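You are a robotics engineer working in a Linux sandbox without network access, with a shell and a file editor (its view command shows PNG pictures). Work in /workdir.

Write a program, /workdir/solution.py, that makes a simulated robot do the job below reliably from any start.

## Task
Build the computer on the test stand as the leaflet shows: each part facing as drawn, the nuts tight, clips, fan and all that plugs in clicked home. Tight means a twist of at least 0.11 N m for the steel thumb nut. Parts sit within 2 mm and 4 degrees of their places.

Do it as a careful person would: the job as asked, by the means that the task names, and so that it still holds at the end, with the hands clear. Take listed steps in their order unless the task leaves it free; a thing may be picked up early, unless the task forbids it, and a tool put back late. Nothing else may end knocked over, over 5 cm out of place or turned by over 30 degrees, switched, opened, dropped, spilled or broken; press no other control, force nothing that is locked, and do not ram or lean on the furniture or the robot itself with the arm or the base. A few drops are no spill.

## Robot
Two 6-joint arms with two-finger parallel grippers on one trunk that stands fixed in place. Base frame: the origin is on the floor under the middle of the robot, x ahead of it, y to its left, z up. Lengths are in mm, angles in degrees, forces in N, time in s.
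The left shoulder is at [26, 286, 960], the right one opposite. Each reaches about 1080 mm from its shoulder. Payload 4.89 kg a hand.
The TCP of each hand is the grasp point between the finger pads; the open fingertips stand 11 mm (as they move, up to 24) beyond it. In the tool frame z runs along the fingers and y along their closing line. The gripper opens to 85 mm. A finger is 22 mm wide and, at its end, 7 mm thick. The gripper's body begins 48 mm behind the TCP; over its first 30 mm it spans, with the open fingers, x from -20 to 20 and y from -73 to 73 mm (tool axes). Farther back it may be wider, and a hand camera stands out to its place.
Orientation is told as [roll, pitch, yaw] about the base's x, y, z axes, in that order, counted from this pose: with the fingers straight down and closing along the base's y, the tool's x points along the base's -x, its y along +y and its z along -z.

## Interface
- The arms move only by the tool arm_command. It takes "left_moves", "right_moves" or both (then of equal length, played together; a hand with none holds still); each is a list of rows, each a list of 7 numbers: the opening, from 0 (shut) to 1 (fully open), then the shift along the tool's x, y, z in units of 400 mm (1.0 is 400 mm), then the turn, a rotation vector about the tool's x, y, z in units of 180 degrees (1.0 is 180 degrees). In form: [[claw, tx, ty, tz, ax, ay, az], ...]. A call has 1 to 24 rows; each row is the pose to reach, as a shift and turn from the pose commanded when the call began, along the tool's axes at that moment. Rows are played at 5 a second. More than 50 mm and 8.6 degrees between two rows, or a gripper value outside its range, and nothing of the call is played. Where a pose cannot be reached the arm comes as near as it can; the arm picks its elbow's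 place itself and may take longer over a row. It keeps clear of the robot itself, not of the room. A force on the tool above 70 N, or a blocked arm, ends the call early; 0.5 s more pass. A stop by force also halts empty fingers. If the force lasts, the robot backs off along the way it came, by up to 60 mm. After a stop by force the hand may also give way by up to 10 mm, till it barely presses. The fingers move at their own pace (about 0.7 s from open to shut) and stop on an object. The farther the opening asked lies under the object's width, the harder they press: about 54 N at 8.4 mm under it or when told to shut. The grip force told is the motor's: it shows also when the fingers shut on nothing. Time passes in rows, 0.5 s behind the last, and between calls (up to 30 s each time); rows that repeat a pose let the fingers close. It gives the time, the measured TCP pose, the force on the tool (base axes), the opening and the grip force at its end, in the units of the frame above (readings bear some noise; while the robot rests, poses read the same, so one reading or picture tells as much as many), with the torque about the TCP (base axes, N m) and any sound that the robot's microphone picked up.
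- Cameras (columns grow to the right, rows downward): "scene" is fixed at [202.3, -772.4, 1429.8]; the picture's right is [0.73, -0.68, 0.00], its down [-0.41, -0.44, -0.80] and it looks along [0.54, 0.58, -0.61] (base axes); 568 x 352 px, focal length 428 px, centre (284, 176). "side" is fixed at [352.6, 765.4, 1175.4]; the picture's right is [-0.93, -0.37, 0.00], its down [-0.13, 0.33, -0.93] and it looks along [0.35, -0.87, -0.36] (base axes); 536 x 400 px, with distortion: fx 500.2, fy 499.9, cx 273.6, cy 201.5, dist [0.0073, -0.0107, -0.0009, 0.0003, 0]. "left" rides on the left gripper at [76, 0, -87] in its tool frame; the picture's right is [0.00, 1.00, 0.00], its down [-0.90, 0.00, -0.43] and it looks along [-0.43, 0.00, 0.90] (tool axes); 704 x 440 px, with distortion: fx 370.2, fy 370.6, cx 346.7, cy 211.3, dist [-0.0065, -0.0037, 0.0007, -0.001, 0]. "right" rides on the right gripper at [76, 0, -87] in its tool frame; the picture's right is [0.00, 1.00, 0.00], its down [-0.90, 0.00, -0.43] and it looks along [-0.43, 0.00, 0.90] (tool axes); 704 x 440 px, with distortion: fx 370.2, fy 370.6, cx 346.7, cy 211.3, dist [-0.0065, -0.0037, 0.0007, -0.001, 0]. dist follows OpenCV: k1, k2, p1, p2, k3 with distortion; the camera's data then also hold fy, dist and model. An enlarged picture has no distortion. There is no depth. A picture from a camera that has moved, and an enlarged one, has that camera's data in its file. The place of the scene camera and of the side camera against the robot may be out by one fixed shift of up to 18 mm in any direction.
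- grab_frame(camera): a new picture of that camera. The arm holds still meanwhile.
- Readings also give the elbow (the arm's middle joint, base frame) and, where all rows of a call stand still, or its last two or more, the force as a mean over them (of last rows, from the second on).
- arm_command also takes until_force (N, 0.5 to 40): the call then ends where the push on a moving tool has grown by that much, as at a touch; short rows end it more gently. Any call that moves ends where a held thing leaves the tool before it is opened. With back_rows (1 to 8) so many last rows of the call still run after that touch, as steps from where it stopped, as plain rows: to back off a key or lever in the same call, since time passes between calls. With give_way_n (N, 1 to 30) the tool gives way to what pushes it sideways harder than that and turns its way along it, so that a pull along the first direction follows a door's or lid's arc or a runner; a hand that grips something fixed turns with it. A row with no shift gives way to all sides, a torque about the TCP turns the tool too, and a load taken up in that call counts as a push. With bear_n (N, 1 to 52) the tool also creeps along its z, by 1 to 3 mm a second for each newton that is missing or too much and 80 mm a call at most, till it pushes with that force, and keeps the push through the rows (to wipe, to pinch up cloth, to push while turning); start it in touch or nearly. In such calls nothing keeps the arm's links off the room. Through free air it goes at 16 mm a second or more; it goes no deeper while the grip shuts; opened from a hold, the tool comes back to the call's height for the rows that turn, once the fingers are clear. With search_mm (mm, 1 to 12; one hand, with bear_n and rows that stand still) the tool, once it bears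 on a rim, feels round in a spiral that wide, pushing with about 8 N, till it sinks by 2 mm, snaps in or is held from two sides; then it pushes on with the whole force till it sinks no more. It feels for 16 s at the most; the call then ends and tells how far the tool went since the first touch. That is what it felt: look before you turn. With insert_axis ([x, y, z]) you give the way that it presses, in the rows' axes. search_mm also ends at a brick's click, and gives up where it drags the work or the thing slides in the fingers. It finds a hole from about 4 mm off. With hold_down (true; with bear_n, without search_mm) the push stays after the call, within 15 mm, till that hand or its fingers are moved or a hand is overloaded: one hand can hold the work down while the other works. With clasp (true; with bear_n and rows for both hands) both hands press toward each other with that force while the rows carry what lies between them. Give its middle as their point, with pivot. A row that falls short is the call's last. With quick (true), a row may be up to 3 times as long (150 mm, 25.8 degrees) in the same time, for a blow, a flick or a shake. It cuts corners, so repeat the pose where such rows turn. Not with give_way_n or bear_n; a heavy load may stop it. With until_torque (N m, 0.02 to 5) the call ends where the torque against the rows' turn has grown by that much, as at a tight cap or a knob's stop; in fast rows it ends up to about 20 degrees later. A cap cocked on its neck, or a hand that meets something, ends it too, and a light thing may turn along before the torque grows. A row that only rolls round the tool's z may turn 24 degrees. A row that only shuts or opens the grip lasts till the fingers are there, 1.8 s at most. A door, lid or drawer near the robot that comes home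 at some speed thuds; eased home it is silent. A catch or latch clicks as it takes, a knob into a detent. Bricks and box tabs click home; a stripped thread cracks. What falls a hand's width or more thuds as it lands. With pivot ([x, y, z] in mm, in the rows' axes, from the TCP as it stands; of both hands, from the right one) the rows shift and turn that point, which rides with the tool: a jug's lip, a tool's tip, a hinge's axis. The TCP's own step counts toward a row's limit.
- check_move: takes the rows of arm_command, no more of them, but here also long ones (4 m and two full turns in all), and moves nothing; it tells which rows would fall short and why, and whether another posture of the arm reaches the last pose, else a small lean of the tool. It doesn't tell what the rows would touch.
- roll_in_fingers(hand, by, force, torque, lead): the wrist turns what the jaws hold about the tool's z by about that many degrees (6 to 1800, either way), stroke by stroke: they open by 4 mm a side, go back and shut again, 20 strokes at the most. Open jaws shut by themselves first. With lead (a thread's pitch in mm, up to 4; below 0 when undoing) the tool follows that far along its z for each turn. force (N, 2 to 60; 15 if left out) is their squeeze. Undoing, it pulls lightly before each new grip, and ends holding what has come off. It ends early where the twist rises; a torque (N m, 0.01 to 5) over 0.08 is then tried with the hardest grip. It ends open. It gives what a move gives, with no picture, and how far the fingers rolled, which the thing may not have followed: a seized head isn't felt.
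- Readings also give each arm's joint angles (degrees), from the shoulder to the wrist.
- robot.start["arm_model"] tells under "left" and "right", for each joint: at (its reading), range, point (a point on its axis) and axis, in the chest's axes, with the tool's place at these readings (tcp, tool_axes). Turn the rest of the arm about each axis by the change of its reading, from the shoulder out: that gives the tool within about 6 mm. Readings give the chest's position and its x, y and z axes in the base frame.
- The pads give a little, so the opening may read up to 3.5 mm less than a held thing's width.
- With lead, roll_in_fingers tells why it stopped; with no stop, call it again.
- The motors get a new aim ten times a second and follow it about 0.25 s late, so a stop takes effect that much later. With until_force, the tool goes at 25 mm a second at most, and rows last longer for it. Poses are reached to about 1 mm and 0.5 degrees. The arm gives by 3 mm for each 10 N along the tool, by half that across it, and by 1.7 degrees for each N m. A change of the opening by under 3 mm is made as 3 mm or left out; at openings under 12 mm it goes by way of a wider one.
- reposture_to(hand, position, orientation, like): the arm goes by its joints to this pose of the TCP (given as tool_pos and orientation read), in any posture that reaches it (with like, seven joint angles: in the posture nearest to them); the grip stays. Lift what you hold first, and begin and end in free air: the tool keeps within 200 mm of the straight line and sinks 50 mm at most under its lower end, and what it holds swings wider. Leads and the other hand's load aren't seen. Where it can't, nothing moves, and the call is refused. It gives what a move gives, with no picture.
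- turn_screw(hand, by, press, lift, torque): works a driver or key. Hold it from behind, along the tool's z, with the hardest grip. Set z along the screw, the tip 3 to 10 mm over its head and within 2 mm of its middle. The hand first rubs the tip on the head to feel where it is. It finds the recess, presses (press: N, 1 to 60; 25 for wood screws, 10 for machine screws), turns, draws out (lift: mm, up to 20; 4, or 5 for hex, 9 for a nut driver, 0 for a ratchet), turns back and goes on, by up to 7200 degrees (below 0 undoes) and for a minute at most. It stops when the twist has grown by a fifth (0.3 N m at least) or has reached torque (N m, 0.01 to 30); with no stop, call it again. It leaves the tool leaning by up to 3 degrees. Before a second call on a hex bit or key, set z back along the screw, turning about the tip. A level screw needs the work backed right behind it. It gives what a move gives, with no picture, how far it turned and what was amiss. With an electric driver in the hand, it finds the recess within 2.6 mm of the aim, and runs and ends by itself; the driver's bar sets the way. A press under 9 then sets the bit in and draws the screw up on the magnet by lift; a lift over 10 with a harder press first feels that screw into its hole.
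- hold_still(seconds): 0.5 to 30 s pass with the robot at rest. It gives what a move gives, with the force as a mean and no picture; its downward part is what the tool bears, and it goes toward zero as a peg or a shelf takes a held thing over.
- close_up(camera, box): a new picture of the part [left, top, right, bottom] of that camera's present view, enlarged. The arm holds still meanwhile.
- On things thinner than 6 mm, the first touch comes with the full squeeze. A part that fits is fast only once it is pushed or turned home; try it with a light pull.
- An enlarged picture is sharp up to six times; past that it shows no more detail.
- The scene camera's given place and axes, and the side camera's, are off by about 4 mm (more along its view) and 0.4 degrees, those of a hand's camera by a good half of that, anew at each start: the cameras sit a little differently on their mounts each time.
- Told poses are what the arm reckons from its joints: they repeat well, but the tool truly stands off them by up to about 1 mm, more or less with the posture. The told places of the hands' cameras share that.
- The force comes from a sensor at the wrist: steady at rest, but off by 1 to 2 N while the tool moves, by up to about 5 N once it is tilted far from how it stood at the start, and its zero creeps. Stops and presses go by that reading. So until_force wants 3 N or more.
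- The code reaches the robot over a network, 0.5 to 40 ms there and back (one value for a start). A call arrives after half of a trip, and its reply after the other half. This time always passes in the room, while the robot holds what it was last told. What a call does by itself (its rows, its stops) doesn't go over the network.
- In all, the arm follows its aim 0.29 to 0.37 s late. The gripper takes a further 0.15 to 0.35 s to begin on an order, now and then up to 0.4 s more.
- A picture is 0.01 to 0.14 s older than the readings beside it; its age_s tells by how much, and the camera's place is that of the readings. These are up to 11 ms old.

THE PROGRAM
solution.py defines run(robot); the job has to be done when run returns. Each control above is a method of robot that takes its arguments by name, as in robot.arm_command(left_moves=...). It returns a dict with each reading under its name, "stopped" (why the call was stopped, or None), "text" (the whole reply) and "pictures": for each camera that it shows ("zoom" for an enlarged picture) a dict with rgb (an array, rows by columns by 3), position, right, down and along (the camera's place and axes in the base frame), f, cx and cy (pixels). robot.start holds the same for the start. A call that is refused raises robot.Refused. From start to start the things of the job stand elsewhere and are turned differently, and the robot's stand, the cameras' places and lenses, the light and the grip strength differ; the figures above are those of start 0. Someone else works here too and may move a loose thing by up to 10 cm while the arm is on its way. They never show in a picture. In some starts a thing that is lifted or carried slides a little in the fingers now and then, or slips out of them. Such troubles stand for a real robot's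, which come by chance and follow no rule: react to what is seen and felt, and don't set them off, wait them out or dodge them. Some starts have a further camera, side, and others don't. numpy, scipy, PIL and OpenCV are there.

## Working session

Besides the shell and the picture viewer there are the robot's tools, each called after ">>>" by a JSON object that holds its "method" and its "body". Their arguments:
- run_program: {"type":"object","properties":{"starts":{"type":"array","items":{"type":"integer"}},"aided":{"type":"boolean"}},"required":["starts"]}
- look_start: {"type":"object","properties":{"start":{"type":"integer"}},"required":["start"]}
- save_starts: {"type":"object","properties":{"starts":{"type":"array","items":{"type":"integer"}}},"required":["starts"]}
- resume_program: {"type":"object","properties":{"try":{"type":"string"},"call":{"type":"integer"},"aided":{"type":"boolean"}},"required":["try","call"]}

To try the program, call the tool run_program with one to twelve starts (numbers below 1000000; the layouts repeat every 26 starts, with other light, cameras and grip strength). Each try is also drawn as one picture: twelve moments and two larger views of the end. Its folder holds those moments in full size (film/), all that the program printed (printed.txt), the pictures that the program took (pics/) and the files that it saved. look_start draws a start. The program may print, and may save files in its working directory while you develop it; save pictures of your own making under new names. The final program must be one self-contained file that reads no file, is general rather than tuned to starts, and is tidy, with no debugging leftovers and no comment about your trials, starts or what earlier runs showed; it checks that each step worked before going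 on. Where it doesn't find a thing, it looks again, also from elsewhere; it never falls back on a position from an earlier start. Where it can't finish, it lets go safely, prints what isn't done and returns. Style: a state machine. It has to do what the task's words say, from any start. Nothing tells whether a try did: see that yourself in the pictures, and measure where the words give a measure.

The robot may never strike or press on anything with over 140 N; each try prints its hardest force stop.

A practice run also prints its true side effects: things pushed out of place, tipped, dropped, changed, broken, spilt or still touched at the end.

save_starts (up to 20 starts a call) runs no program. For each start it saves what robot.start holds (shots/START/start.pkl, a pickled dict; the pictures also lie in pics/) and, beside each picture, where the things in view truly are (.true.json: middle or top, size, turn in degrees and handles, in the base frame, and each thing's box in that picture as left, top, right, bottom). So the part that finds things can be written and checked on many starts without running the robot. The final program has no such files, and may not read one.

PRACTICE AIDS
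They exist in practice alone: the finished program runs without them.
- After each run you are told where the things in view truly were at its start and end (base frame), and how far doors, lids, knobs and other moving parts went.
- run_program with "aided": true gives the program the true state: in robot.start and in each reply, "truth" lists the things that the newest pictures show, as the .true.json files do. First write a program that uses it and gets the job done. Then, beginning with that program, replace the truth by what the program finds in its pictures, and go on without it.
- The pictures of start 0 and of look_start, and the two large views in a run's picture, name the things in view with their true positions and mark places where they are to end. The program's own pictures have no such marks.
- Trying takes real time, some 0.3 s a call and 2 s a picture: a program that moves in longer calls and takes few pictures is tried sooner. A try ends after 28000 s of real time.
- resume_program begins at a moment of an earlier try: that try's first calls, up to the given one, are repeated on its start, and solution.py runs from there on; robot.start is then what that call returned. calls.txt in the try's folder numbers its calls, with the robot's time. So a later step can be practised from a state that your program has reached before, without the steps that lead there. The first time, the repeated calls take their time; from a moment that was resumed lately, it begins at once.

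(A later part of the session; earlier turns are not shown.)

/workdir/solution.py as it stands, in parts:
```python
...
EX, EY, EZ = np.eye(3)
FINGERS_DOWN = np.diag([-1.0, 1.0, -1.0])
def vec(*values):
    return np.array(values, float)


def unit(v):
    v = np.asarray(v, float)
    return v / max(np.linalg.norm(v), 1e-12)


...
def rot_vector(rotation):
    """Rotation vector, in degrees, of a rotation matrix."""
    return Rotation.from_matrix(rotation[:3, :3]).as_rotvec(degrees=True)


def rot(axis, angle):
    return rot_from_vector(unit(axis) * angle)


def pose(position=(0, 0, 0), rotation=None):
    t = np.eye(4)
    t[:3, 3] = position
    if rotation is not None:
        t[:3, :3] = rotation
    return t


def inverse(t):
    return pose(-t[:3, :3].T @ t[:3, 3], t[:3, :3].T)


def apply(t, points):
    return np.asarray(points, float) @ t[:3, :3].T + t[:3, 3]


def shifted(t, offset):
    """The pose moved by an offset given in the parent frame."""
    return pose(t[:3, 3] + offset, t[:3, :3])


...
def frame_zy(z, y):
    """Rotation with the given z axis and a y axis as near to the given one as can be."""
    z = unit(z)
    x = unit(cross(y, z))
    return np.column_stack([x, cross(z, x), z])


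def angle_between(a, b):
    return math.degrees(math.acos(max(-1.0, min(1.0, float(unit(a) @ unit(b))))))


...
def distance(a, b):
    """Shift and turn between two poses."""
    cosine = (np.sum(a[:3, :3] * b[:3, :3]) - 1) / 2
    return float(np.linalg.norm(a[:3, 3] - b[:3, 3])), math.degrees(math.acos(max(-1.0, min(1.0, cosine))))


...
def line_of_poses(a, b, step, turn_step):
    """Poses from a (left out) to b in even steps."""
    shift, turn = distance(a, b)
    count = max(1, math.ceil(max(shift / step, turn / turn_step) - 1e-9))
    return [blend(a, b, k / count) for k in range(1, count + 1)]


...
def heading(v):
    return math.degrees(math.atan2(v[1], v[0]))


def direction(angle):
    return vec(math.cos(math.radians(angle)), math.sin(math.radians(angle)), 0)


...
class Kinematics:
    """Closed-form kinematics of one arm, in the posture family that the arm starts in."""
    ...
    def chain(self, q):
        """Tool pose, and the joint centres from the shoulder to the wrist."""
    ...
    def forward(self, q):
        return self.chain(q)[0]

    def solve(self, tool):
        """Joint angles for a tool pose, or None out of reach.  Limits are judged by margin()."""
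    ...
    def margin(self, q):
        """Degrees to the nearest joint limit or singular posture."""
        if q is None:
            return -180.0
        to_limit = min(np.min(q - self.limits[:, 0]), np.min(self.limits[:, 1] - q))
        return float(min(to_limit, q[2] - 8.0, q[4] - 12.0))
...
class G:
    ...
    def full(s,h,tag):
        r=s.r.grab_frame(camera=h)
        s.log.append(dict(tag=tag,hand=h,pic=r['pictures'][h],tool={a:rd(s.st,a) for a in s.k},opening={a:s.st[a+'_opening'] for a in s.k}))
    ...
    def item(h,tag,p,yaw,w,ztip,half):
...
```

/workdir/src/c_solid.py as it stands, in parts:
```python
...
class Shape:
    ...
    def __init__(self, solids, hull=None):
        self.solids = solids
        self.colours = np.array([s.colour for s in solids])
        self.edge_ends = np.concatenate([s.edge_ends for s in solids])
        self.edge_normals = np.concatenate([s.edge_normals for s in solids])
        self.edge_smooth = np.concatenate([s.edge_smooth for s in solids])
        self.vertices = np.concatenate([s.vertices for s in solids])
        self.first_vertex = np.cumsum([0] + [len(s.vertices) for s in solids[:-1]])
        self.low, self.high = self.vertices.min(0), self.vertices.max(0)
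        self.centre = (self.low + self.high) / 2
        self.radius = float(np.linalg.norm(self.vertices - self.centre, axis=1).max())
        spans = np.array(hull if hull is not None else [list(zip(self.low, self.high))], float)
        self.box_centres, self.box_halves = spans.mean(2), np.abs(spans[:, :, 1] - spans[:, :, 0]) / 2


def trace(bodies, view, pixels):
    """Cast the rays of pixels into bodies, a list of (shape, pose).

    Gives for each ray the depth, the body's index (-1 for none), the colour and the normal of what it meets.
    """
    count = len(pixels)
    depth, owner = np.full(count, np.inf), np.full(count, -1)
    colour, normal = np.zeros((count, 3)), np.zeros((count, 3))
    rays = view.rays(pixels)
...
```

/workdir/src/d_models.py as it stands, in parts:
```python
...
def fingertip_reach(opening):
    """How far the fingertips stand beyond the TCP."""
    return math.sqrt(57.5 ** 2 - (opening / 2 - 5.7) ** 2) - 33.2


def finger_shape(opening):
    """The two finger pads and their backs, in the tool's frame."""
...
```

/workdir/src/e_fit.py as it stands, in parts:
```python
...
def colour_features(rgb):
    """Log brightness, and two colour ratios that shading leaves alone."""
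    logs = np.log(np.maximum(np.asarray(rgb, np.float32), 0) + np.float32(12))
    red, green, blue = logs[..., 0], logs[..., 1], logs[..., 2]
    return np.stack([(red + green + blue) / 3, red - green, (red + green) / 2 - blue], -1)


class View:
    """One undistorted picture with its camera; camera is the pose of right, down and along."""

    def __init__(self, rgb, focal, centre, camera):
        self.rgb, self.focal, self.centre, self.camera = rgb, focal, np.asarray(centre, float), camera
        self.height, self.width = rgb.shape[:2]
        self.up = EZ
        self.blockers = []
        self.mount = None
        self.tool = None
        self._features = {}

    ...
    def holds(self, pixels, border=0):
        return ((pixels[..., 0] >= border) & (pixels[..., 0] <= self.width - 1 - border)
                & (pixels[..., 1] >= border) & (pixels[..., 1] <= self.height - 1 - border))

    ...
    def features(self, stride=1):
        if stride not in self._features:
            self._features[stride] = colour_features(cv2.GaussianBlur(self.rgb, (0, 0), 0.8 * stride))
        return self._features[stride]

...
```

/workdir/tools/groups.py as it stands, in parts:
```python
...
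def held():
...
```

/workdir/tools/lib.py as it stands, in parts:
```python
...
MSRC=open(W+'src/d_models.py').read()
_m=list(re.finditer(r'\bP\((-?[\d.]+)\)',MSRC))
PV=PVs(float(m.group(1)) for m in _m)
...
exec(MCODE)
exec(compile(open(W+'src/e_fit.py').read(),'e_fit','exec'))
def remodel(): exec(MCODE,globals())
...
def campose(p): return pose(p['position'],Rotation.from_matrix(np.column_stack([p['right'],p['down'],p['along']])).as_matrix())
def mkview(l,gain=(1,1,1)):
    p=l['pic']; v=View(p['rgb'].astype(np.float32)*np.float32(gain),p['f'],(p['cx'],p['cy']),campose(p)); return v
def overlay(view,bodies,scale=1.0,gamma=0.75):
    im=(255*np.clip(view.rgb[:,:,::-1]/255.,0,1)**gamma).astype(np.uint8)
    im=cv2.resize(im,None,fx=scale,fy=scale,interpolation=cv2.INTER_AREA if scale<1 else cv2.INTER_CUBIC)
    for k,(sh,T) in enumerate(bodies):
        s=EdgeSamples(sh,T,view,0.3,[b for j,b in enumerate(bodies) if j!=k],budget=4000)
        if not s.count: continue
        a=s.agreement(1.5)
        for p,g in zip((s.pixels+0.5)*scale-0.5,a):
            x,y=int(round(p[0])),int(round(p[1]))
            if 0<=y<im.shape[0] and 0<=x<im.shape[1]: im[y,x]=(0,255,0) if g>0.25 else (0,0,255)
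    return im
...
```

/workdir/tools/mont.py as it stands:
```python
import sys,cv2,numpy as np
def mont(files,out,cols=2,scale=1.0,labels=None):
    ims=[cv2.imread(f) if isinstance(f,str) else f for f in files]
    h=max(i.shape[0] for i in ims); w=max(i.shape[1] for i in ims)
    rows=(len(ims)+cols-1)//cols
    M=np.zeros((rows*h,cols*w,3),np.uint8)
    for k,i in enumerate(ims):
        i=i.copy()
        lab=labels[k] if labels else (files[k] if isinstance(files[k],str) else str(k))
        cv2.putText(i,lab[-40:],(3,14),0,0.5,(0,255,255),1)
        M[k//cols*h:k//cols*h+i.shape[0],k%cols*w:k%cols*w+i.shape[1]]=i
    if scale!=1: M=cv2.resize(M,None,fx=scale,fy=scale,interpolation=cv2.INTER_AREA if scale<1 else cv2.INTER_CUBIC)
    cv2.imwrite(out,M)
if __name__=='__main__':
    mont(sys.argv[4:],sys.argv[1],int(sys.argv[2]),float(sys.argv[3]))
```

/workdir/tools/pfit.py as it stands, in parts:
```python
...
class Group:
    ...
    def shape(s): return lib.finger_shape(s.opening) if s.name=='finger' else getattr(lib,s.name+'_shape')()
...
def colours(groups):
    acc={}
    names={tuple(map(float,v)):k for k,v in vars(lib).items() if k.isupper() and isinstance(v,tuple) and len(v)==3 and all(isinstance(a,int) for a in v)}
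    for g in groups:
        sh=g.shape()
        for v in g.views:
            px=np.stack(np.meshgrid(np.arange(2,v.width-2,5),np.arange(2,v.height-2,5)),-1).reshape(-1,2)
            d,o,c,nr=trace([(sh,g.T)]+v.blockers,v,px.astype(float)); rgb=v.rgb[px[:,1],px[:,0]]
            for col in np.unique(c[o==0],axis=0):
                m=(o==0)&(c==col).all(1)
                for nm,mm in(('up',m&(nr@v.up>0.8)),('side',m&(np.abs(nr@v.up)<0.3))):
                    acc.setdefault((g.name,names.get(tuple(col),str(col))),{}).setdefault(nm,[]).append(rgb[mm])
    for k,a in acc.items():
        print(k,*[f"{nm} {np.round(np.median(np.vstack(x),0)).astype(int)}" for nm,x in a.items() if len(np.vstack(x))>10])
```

View /workdir/v/a.png

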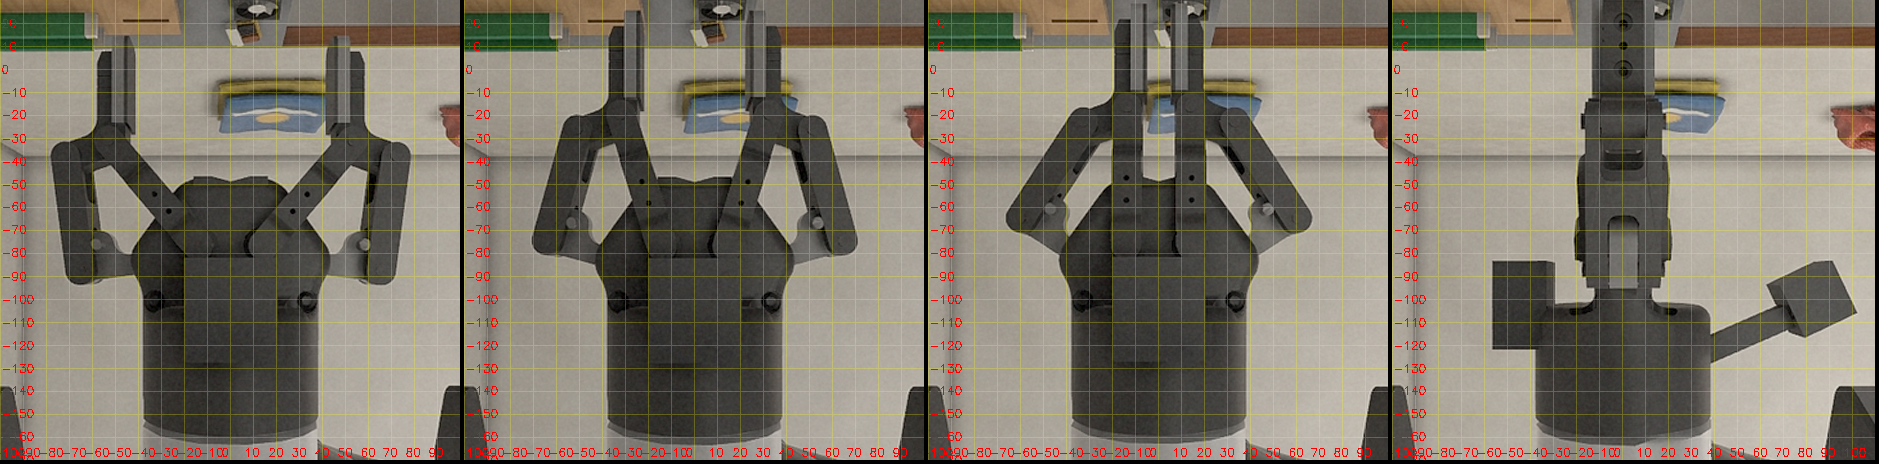

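```bash
cd /workdir; cat > src/f_clear.py <<'E'


# ----------------------------------------------------------------------------
# Keeping clear: oriented boxes and the gaps between them.
# ----------------------------------------------------------------------------

class Boxes:
    """Oriented boxes; tags tell what each belongs to."""

    def __init__(self, centres, axes, halves, tags):
        self.centres, self.axes, self.halves, self.tags = centres, axes, halves, tags
        self.extents = np.einsum("nij,nj->ni", np.abs(axes), halves)

    @staticmethod
    def at(spans, poses, tag=None):
        """Boxes given as x, y and z spans, at each of the poses; tagged with the pose's number by default."""
        spans, poses = np.asarray(spans, float), np.reshape(poses, (-1, 4, 4))
        centres = np.einsum("pij,nj->pni", poses[:, :3, :3], spans.mean(2)) + poses[:, None, :3, 3]
        tags = np.repeat(np.arange(len(poses)) if tag is None else [tag] * len(poses), len(spans))
        return Boxes(centres.reshape(-1, 3), np.repeat(poses[:, :3, :3], len(spans), 0),
                     np.tile(np.abs(spans[:, :, 1] - spans[:, :, 0]) / 2, (len(poses), 1)), tags)

    @staticmethod
    def joined(groups):
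        return Boxes(*(np.concatenate([getattr(g, name) for g in groups]) for name in ("centres", "axes", "halves", "tags")))

    def near_pairs(self, other, within):
        """The pairs that may be nearer than within: own indices, the other's, and their gaps (below 0 in overlap)."""
        apart = np.abs(self.centres[:, None] - other.centres) - self.extents[:, None] - other.extents
        i, j = np.nonzero(apart.max(2) < within)
        turn = np.einsum("pki,pkj->pij", self.axes[i], other.axes[j])
        shift = np.einsum("pki,pk->pi", self.axes[i], other.centres[j] - self.centres[i])
        a, b, size = self.halves[i], other.halves[j], np.abs(turn)
        on_own = np.abs(shift) - a - np.einsum("pij,pj->pi", size, b)
        on_other = np.abs(np.einsum("pij,pi->pj", turn, shift)) - b - np.einsum("pij,pi->pj", size, a)
        one, two = [1, 2, 0], [2, 0, 1]
        on_edges = (np.abs(shift[:, two, None] * turn[:, one] - shift[:, one, None] * turn[:, two])
                    - a[:, one, None] * size[:, two] - a[:, two, None] * size[:, one]
                    - b[:, None, one] * size[:, :, two] - b[:, None, two] * size[:, :, one])
        length = np.sqrt(np.maximum(1 - turn ** 2, 0))
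        on_edges = np.where(length > 0.02, on_edges / np.maximum(length, 0.02), -1e9).reshape(-1, 9)
        return i, j, np.hstack([on_own, on_other, on_edges]).max(1)

    def gaps(self, other, within):
        """For each of the own tags 0, 1, ... the smallest gap to the other boxes, or within if that is less."""
        smallest = np.full(self.tags.max() + 1, float(within))
        i, _, gap = self.near_pairs(other, within)
        np.minimum.at(smallest, self.tags[i], gap)
        return smallest


def finger_spans(opening, squeezed=None):
    """Boxes round the fingers in the tool's frame; with squeezed, round all they sweep on shutting that far."""
    inner = (opening if squeezed is None else squeezed) / 2
    face, tip = opening / 2, fingertip_reach(2 * inner)
    spans = []
    for sign in (-1, 1):
        spans += [((-11, 11), (sign * inner, sign * (face + 7)), (tip - 39, tip)),
                  ((-7.5, 7.5), (sign * (inner + 6), sign * (face + 13.2)), (tip - 41, tip - 6.3))]
    return spans


def body_spans(opening):
    """Boxes round the rest of the hand: knuckles, palm, housing, sensor box, camera, its stalk, and the wrist."""
    tip, knuckle, link = fingertip_reach(opening), 47 + 0.36 * opening, 66 + 0.13 * opening
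    spans = [((-16, 16), (sign * opening / 2, sign * knuckle), (tip - 58, tip - 39)) for sign in (-1, 1)]
    return spans + [((-21, 21), (-link, link), (-96, tip - 58)), ((-38, 38), (-42, 42), (-165, -96)),
                    ((-57, -30), (-20, 20), (-122, -82)), ((60, 102), (-16, 16), (-117, -82)),
                    ((37, 70), (-8, 8), (-128, -100)), ((-41, 41), (-41, 41), (-295, -165))]


def link_boxes(kinematics, postures):
    """Boxes round upper arm, forearm and the two wrist links in each posture."""
    centres, axes, halves = [], [], []
    for q in postures:
        base, elbow, first, second, third, inward = kinematics.chain(q)[1]
        for a, b, radius, side in ((base + 138 * inward, elbow + 138 * inward, 65, inward), (elbow, first, 52, inward),
                                   (first, second, 46, third - second), (second, third, 46, inward)):
            centres.append((a + b) / 2)
            axes.append(frame_zy(b - a, side))
            halves.append((radius, radius, np.linalg.norm(b - a) / 2 + radius + 8))
    return Boxes(np.array(centres), np.array(axes), np.array(halves), np.repeat(np.arange(len(postures)), 4))
E
cat > src/g_arm.py <<'E'


# ----------------------------------------------------------------------------
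# One arm with its hand and camera.
# ----------------------------------------------------------------------------

FULL_OPENING = 85.0
JOINT_MARGIN = 3.0


class Trouble(Exception):
    """A step did not work; the state machine looks again and tries anew."""


def camera_pose(picture):
    axes = np.column_stack([picture["right"], picture["down"], picture["along"]])
    return pose(picture["position"], Rotation.from_matrix(axes).as_matrix())


class Arm:
    """Keeps the commanded pose (aim), the last readings, the camera's calibration and what the hand holds."""

    def __init__(self, robot, name):
        start = robot.start
        self.robot, self.name = robot, name
        self.kinematics = Kinematics(start["arm_model"][name],
                                     pose(start["chest position"], np.array(start["chest axes"]).T))
        self._read(start)
        self.aim, self.asked = self.pose, min(self.opening, FULL_OPENING)
        picture = start["pictures"][name]
        self.told_mount = inverse(self.pose) @ camera_pose(picture)
        self.mount = self.told_mount
        self.focal, self.centre = picture["f"], vec(picture["cx"], picture["cy"])
        self.size = vec(*picture["rgb"].shape[1::-1])
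        self.gain = np.ones(3, np.float32)
        self.held, self.hold = None, None

    def _read(self, reply):
        angles = Rotation.from_euler("xyz", reply[self.name + "_orientation"], degrees=True)
        self.pose = pose(reply[self.name + "_tool_pos"], angles.as_matrix() @ FINGERS_DOWN)
        self.force = vec(*reply[self.name + "_ft_force"])
        self.torque = vec(*reply[self.name + "_torque"])
        self.opening = reply[self.name + "_opening"]
        self.grip_force = reply[self.name + "_grip_force"]
        self.text = reply.get("text", "")

    def posture(self, tool, margin=JOINT_MARGIN):
        """Joint angles for a tool pose, or None where it is not reached with the margin."""
        q = self.kinematics.solve(tool)
        return q if self.kinematics.margin(q) >= margin else None

    def boxes(self, postures, opening=None, load=None):
        """Boxes round arm, hand and a load (shape, pose in the tool), tagged by posture."""
        opening = self.opening if opening is None else opening
        tools = np.array([self.kinematics.forward(q) for q in postures])
        groups = [link_boxes(self.kinematics, postures), Boxes.at(finger_spans(opening) + body_spans(opening), tools)]
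        if load is not None:
            groups.append(Boxes.at(load[0].hull, tools @ load[1]))
        return Boxes.joined(groups)

    @property
    def load(self):
        return None if self.held is None else (self.held.shape, self.hold)

    def play(self, poses, opening=None, **options):
        """Go through poses, one a row.  Gives the reason if the move was stopped."""
        if opening is not None:
            self.asked = float(np.clip(opening, 0, FULL_OPENING))
        for first in range(0, len(poses), 24):
            steps = [inverse(self.aim) @ p for p in poses[first:first + 24]]
            rows = [[self.asked / FULL_OPENING, *(s[:3, 3] / 400).tolist(), *(rot_vector(s) / 180).tolist()] for s in steps]
            reply = self.robot.arm_command(**{self.name + "_moves": rows}, **options)
            self._read(reply)
            self.aim = self.pose if reply["stopped"] else self.aim @ steps[-1]
            if reply["stopped"]:
                return reply["stopped"]
        return None

    def line(self, goal, step=20.0, turn_step=6.0, rest=0, opening=None, **options):
        return self.play(line_of_poses(self.aim, goal, step, turn_step) + [goal] * rest, opening, **options)

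    def rest(self, rows=2, opening=None):
        return self.play([self.aim] * rows, opening)

    def settle(self, goal, tolerance=0.2):
        """Nudge the aim until the measured pose is the goal."""
        for _ in range(5):
            shift, turn = distance(self.pose, goal)
            if shift <= tolerance and turn <= tolerance:
                break
            self.line(self.aim @ inverse(self.pose) @ goal, rest=2)

    def look(self, point=None, half=None):
        """An undistorted picture: the whole view, or enlarged to about half (mm) above and below a point."""
        low, high = vec(0, 0), self.size
        if point is not None:
            local = apply(inverse(self.pose @ self.mount), point)
            middle = self.centre + self.focal * local[:2] / max(local[2], 30.0)
            extent = self.size * float(np.clip(2 * self.focal * half / max(local[2], 30.0) / self.size[1], 1 / 6, 1))
            low = np.clip(middle - extent / 2, 0, self.size - extent)
            high = low + extent
        corners = [int(round(v)) for v in (*low, *high)]
        picture = self.robot.close_up(camera=self.name, box=corners)["pictures"]["zoom"]
        self.pose = camera_pose(picture) @ inverse(self.told_mount)
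        view = View(picture["rgb"], picture["f"], (picture["cx"], picture["cy"]), self.pose @ self.mount, self.gain)
        view.tool, view.arm = self.pose, self
        view.blockers = [(finger_shape(self.opening), self.pose)]
        return view
E
cat > src/h_travel.py <<'E'


# ----------------------------------------------------------------------------
# Travel through free air.
# ----------------------------------------------------------------------------

TRAVEL_GAP = 12.0


def postures_between(kinematics, stops):
    """Postures from the first stop through the others, so close together that each is one row."""
    path = [stops[0]]
    for a, b in zip(stops, stops[1:]):
        count = max(1, math.ceil(np.abs(b - a).max() / 8))
        while True:
            piece = [a + (b - a) * k / count for k in range(count + 1)]
            tools = [kinematics.forward(q) for q in piece]
            excess = max(max(shift / 40, turn / 8) for shift, turn in map(distance, tools, tools[1:]))
            if excess <= 1:
                break
            count = math.ceil(count * excess)
        path += piece[1:]
    return path


def raised(arm, tool, height):
    """The posture for a tool pose lifted by height, drawn back toward the shoulder as far as reach demands."""
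    back = unit((arm.kinematics.base - tool[:3, 3]) * (1, 1, 0))
    for pull in (0, 30, 70, 130):
        q = arm.posture(shifted(tool, EZ * height + back * pull), 1.0)
        if q is not None:
            return q
    return None


def find_route(arm, start, goal, obstacles, opening, load):
    """The lowest clear route between two tool poses as a list of postures, or None."""
    ends = [arm.kinematics.solve(start), arm.posture(goal, 1.0)]
    if ends[0] is None or ends[1] is None:
        return None
    at_ends = arm.boxes(ends, opening, load).gaps(obstacles, TRAVEL_GAP)
    if at_ends[1] < 0.5:
        return None
    top = max(start[2, 3], goal[2, 3])
    home = vec(ends[0][0] / 2 + ends[1][0] / 2, -5, 100, 95, 90, ends[0][5] / 2 + ends[1][5] / 2)
    for height in (None, 0, 25, 55, 100, 170, 260, 261):
        stops = [] if height is None else [raised(arm, t, top + height - t[2, 3]) for t in (start, goal)]
        if any(q is None for q in stops):
            continue
        path = postures_between(arm.kinematics, ends[:1] + stops[:1] + [home] * (height == 261) + stops[1:] + ends[1:])
        fine = [(a + b) / 2 for a, b in zip(path, path[1:])] + path
        places = np.array([arm.kinematics.forward(q)[:3, 3] for q in fine])
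        needed = [gap - 1 + 0.15 * np.linalg.norm(places - t[:3, 3], axis=1) for gap, t in zip(at_ends, (start, goal))]
        if np.all(arm.boxes(fine, opening, load).gaps(obstacles, TRAVEL_GAP) >= np.minimum(np.minimum(*needed), TRAVEL_GAP)):
            return path
    return None


def viewpoints(arm, point, tilt, azimuth, range_mm):
    """Tool poses whose camera sees a point from a direction, the one nearest to the present posture first."""
    along = -(EZ * math.cos(math.radians(tilt)) + direction(azimuth) * math.sin(math.radians(tilt)))
    now = arm.kinematics.solve(arm.aim)
    found = []
    for roll in range(0, 360, 20):
        camera = pose(point - along * range_mm, frame_zy(along, direction(roll) + 1e-3 * EZ) @ rot(EX, -7))
        tool = camera @ inverse(arm.mount)
        q = arm.posture(tool)
        if q is not None:
            found.append((0.3 * np.abs(q - now).max() + abs(q[4] - 90) + 0.2 * abs(q[5]) + angle_between(tool[:3, 2], -EZ), tool))
    return [tool for _, tool in sorted(found, key=lambda item: item[0])]
E
python - <<'E'
s=open('src/c_solid.py').read()
a=s.index("        spans = np.array(hull"); b=s.index('def trace')
s=s[:a]+"        self.hull = np.array(hull if hull is not None else [list(zip(self.low, self.high))], float)\n\n\n"+s[b:]
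open('src/c_solid.py','w').write(s)
s=open('src/e_fit.py').read()
s=s.replace('''    def __init__(self, rgb, focal, centre, camera):
        self.rgb, self.focal, self.centre, self.camera = rgb, focal, np.asarray(centre, float), camera
''','''    def __init__(self, rgb, focal, centre, camera, gain):
        self.rgb, self.focal, self.centre, self.camera, self.gain = rgb, focal, np.asarray(centre, float), camera, gain
''').replace("        self.mount = None\n        self.tool = None\n","        self.arm = self.tool = None\n").replace("colour_features(cv2.GaussianBlur(self.rgb, (0, 0), 0.8 * stride))","colour_features(cv2.GaussianBlur(self.rgb * self.gain, (0, 0), 0.8 * stride))")
open('src/e_fit.py','w').write(s)
s=open('tools/lib.py').read()
s=s.replace("View(p['rgb'].astype(np.float32)*np.float32(gain),p['f'],(p['cx'],p['cy']),campose(p))","View(p['rgb'],p['f'],(p['cx'],p['cy']),campose(p),np.float32(gain)*np.ones(3,np.float32))").replace("view.rgb[:,:,::-1]/255.","(view.rgb*view.gain)[:,:,::-1]/255.")
s=s.replace("exec(compile(open(W+'src/e_fit.py').read(),'e_fit','exec'))","import glob\nfor f in sorted(glob.glob(W+'src/[e-z]_*.py')): exec(compile(open(f).read(),f,'exec'))")
open('tools/lib.py','w').write(s)
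s=open('tools/pfit.py').read().replace("rgb=v.rgb[px[:,1],px[:,0]]","rgb=v.rgb[px[:,1],px[:,0]]*v.gain"); open('tools/pfit.py','w').write(s)
E
cat > tools/build.py <<'E'
"""build.py [extra files...]: concatenates src/*.py (+ extras) into solution.py"""
import sys,glob,re
s=''.join(open(f).read() for f in sorted(glob.glob('/workdir/src/*.py')))
s=re.sub(r'\bP\((-?[\d.]+)\)',r'\1',s)
for f in sys.argv[1:]: s+='\n\n'+open(f).read()
compile(s,'solution.py','exec'); open('/workdir/solution.py','w').write(s); print(s.count('\n'),'lines')
E
mkdir -p exp; cat > exp/survey.py <<'E'
import pickle,time
def run(robot):
    t0=time.time()
    arms={n:Arm(robot,n) for n in('left','right')}; log=[]
    def rec(a,tag,*k):
        v=a.look(*k); log.append(dict(tag=tag,hand=a.name,jpg=cv2.imencode('.png',v.rgb)[1],f=v.focal,c=v.centre,tool=v.tool,mount=a.told_mount,opening=a.opening))
    d=[t['centre'] for t in robot.start['truth'] if 'memory' in t['name']][0]
    B=pose([661,505,740],rot(EZ,-41)) if d[1]>0 else pose([925,-170,740],rot(EZ,-90)) if d[0]>930 else pose([865,-120,740],rot(EZ,-90))
    Wd=B@inverse(pose([865,-120,740],rot(EZ,-90)))
    fixed=[Boxes.at([((600,1300),(-1500,1500),(0,830)),((1190,1400),(-1500,1500),(0,2000)),((985,1200),(-310,90),(740,840)),((1020,1200),(-310,90),(740,1010)),((690,1200),(580,1100),(740,1150))],Wd,0)]
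    def go(a,T,op=None):
        o=arms['left' if a.name=='right' else 'right']
        obs=Boxes.joined(fixed+[o.boxes([o.kinematics.solve(o.aim)])])
        p=find_route(a,a.aim,T,obs,85,None)
        if p is None: return False
        s=a.play([a.kinematics.forward(q) for q in p[1:]]+[T]*3,op)
        if s: print('STOP',s)
        return True
    def home(a,az): return a.kinematics.forward(vec(az,-25,95,100,90,0))
    for a in arms.values():
        print(a.name,np.round(home(a,0)[:3,3]),go(a,home(a,0)))
    for a in arms.values():
        for az in (-45,-5,35):
            ok=go(a,home(a,az)) ; rec(a,f'high{az}')
            if not ok: print('fail',az)
        go(a,home(a,20))
    for a in arms.values():
        for op in (85,40,15):
            a.rest(5,op); rec(a,f'pads{op}',apply(a.pose,[0,0,5]),max(22,op*0.42))
        a.rest(4,85)
    todo=[(x,y) for k,y in enumerate((330,180,30,-120,-270,-420,-570)) for x in (690,860,1030)[::1 if k%2 else -1] if not(x>1000 and -300<y<100)]
    for a in arms.values():
        for x,y in list(todo):
            P=apply(Wd,[x,y,740])
            if a.name=='left' and P[1]<-100: continue
            az=heading(a.kinematics.base-P); done=False
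            for tilt in (0,15,30,42):
                for T in viewpoints(a,P,tilt,az,255)[:5]:
                    if go(a,T): rec(a,f's{x}_{y}_{tilt}'); done=True; break
                if done: todo.remove((x,y)); break
        P=B[:3,3]+EZ*10; az=heading(a.kinematics.base-P)
        for tilt,da in ((35,-70),(40,0),(35,70)):
            for T in viewpoints(a,P,tilt,az+da,300)[:5]:
                if go(a,T): rec(a,f'cal{da}'); break
        go(a,home(a,20))
    print('left over',todo,len(log),time.time()-t0,time.process_time())
    pickle.dump(dict(log=log,truth=robot.start['truth'],B=B),open('survey.pkl','wb'))
E
python tools/build.py exp/survey.py; python - <<'E'
import sys; sys.path.insert(0,'/workdir/tools')
from lib import *
class R: start=pickle.load(open('/workdir/shots/0/start.pkl','rb'))
for n in('left','right'):
    a=Arm(R,n); print(a.kinematics.limits.tolist(),a.kinematics.solve(a.aim))
    for az in(-45,-5,35): T=a.kinematics.forward(vec(az,-25,95,100,90,0)); print(np.round(T[:3,3]),np.round((T@a.mount)[:3,2],2),np.round(T[:3,2],2))
E
```

```text
1084 lines
[[-170.0, 170.0], [-95.0, 112.0], [2.0, 164.0], [-66.0, 273.0], [-170.0, 170.0], [-175.0, 175.0]] [ 14.26249403  13.63830645  94.81454509 108.35593381  89.97536355
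  14.2624732 ]
[ 435.  606. 1320.] [ 0.58  0.58 -0.57] [ 0.35  0.35 -0.87]
[ 467.  321. 1320.] [ 0.82  0.07 -0.57] [ 0.5   0.04 -0.87]
[ 308.   83. 1320.] [ 0.68 -0.47 -0.57] [ 0.41 -0.29 -0.87]
[[-170.0, 170.0], [-95.0, 112.0], [2.0, 164.0], [-66.0, 273.0], [-170.0, 170.0], [-175.0, 175.0]] [ -6.00238395  -4.79703967 104.47889898  99.68185931  90.
  -6.00238395]
[ 435. -605. 1319.] [ 0.58 -0.58 -0.57] [ 0.35 -0.35 -0.87]
[ 466. -321. 1319.] [ 0.82 -0.07 -0.57] [ 0.5  -0.04 -0.87]
[ 308.  -83. 1319.] [ 0.67  0.47 -0.57] [ 0.41  0.29 -0.87]
```

```bash
cd /workdir; sed -i 's/vec(az,-25,95,100,90,0)/vec(az,-20,100,88,90,0)/; s/home(a,20)/home(a,-10)/g; s/(-45,-5,35)/(-40,-5,30)/' exp/survey.py; python tools/build.py exp/survey.py
```

```text
1084 lines
```

>>> {"method": "run_program", "body": {"starts": [0,9], "aided": true}}

```text
start 0: the program ran to its end; ended at 135 s after 81 calls; force stops 0; side effects: none; picture: runs/012_start0/film.png
truly, at the start (base frame, mm): mainboard middle [836.0, 263.0, 766.0], turned 94.0 degrees; processor middle [699.0, 20.0, 756.0], turned 1.0 degrees; finned cooler middle [685.0, -168.0, 758.0], turned 89.0 degrees; steel thumb nut middle [649.0, 299.0, 745.0], turned 78.0 degrees; steel thumb nut middle [627.0, -105.0, 745.0], turned 45.0 degrees; steel thumb nut middle [637.0, 115.0, 745.0], turned 32.0 degrees; steel thumb nut middle [632.0, -62.0, 745.0], turned 166.0 degrees; storage stick middle [693.0, -298.0, 745.0], turned -86.0 degrees; cooler clip middle [807.0, -142.0, 752.0], turned 101.0 degrees; cooler clip middle [638.0, 160.0, 746.0], turned 169.0 degrees; cooler fan middle [676.0, -454.0, 747.0], turned 30.0 degrees; desktop memory module middle [890.0, -453.0, 764.0], turned -90.0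 degrees; desktop memory module middle [890.0, -491.0, 764.0], turned -90.0 degrees; power module middle [924.0, -538.0, 745.0], turned -109.0 degrees; network card middle [1029.0, -461.0, 744.0], turned -151.0 degrees; graphics card middle [719.0, -553.0, 748.0], turned -20.0 degrees
truly, at the end (base frame, mm): mainboard middle [836.0, 263.0, 766.0], turned 94.0 degrees; processor middle [699.0, 20.0, 756.0], turned 1.0 degrees; finned cooler middle [685.0, -168.0, 758.0], turned 89.0 degrees; steel thumb nut middle [649.0, 299.0, 745.0], turned 78.0 degrees; steel thumb nut middle [627.0, -105.0, 745.0], turned 45.0 degrees; steel thumb nut middle [637.0, 115.0, 745.0], turned 32.0 degrees; steel thumb nut middle [632.0, -62.0, 745.0], turned 166.0 degrees; storage stick middle [693.0, -298.0, 745.0], turned -86.0 degrees; cooler clip middle [807.0, -142.0, 752.0], turned 101.0 degrees; cooler clip middle [638.0, 160.0, 746.0], turned 169.0 degrees; cooler fan middle [676.0, -454.0, 747.0], turned 30.0 degrees; desktop memory module middle [890.0, -453.0, 764.0], turned -90.0 degrees; desktop memory module middle [890.0, -491.0, 764.0], turned -90.0 degrees; power module middle [924.0, -538.0, 745.0], turned -109.0 degrees; network card middle [1029.0, -461.0, 744.0], turned -151.0 degrees; graphics card middle [719.0, -553.0, 748.0], turned -20.0 degrees
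left [ 433.  286. 1202.] True
right [ 433. -286. 1201.] True
left over [] 36 80.87492537498474 1.417231895

start 9: the program ran to its end; ended at 126 s after 79 calls; force stops 0; side effects: none; picture: runs/012_start9/film.png
truly, at the start (base frame, mm): mainboard middle [440.0, 827.0, 765.0], turned 134.0 degrees; processor middle [488.0, 511.0, 756.0], turned 52.0 degrees; finned cooler middle [547.0, 425.0, 758.0], turned 174.0 degrees; steel thumb nut middle [276.0, 696.0, 745.0], turned 158.0 degrees; steel thumb nut middle [320.0, 729.0, 745.0], turned -138.0 degrees; steel thumb nut middle [460.0, 586.0, 757.0], turned -157.0 degrees; steel thumb nut middle [367.0, 576.0, 757.0], turned 112.0 degrees; storage stick middle [1088.0, 266.0, 745.0], turned -73.0 degrees; cooler clip middle [626.0, 656.0, 746.0], turned -142.0 degrees; cooler clip middle [584.0, 597.0, 751.0], turned -180.0 degrees; cooler fan middle [629.0, 271.0, 747.0], turned -51.0 degrees; desktop memory module middle [929.0, 306.0, 764.0], turned -41.0 degrees; desktop memory module middle [957.0, 281.0, 764.0], turned -41.0 degrees; power module middle [1109.0, 358.0, 745.0], turned 68.0 degrees; network card middle [746.0, 532.0, 750.0], turned -71.0 degrees; graphics card middle [705.0, 367.0, 758.0], turned -161.0 degrees
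truly, at the end (base frame, mm): mainboard middle [440.0, 827.0, 765.0], turned 134.0 degrees; processor middle [488.0, 511.0, 756.0], turned 52.0 degrees; finned cooler middle [547.0, 425.0, 758.0], turned 174.0 degrees; steel thumb nut middle [276.0, 696.0, 745.0], turned 158.0 degrees; steel thumb nut middle [320.0, 729.0, 745.0], turned -138.0 degrees; steel thumb nut middle [460.0, 586.0, 757.0], turned -157.0 degrees; steel thumb nut middle [367.0, 576.0, 757.0], turned 112.0 degrees; storage stick middle [1088.0, 266.0, 745.0], turned -73.0 degrees; cooler clip middle [626.0, 656.0, 746.0], turned -142.0 degrees; cooler clip middle [584.0, 597.0, 751.0], turned -180.0 degrees; cooler fan middle [629.0, 271.0, 747.0], turned -51.0 degrees; desktop memory module middle [929.0, 306.0, 764.0], turned -41.0 degrees; desktop memory module middle [957.0, 281.0, 764.0], turned -41.0 degrees; power module middle [1109.0, 358.0, 745.0], turned 68.0 degrees; network card middle [746.0, 532.0, 750.0], turned -71.0 degrees; graphics card middle [705.0, 367.0, 758.0], turned -161.0 degrees
left [ 433.  286. 1202.] True
right [ 433. -286. 1202.] True
left over [] 34 77.59577059745789 2.565165593
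```

```bash
cd /workdir; cat > tools/sv.py <<'E'
from lib import *
import glob
def sload(s):
    f=sorted(glob.glob(W+f'runs/*_start{s}/survey.pkl'))[-1]; d=pickle.load(open(f,'rb'))
    for l in d['log']:
        v=View(cv2.imdecode(l['jpg'],1),l['f'],l['c'],l['tool']@l['mount'],np.ones(3,np.float32)); v.tool=l['tool']; v.tag=l['tag']; v.hand=l['hand']; v.opening=l['opening']; v.told=l['mount']
        v.blockers=[(finger_shape(l['opening']),l['tool'])]; l['view']=v
    d['views']=[l['view'] for l in d['log']]
    return d
if __name__=='__main__':
    d=sload(int(sys.argv[1])); V=[v for v in d['views'] if re.search(sys.argv[2],v.tag)]
    mont([overlay(v,[],float(sys.argv[4])) for v in V],W+'v/a.png',int(sys.argv[3]),1,[v.hand[0]+' '+v.tag for v in V])
E
cd tools; python sv.py 0 . 6 0.46; du -sh ../runs/012_start0; df -h /workdir | tail -1
```

```text
36M	../runs/012_start0
/dev/vda        252G  2.1G   80G   3% /
```

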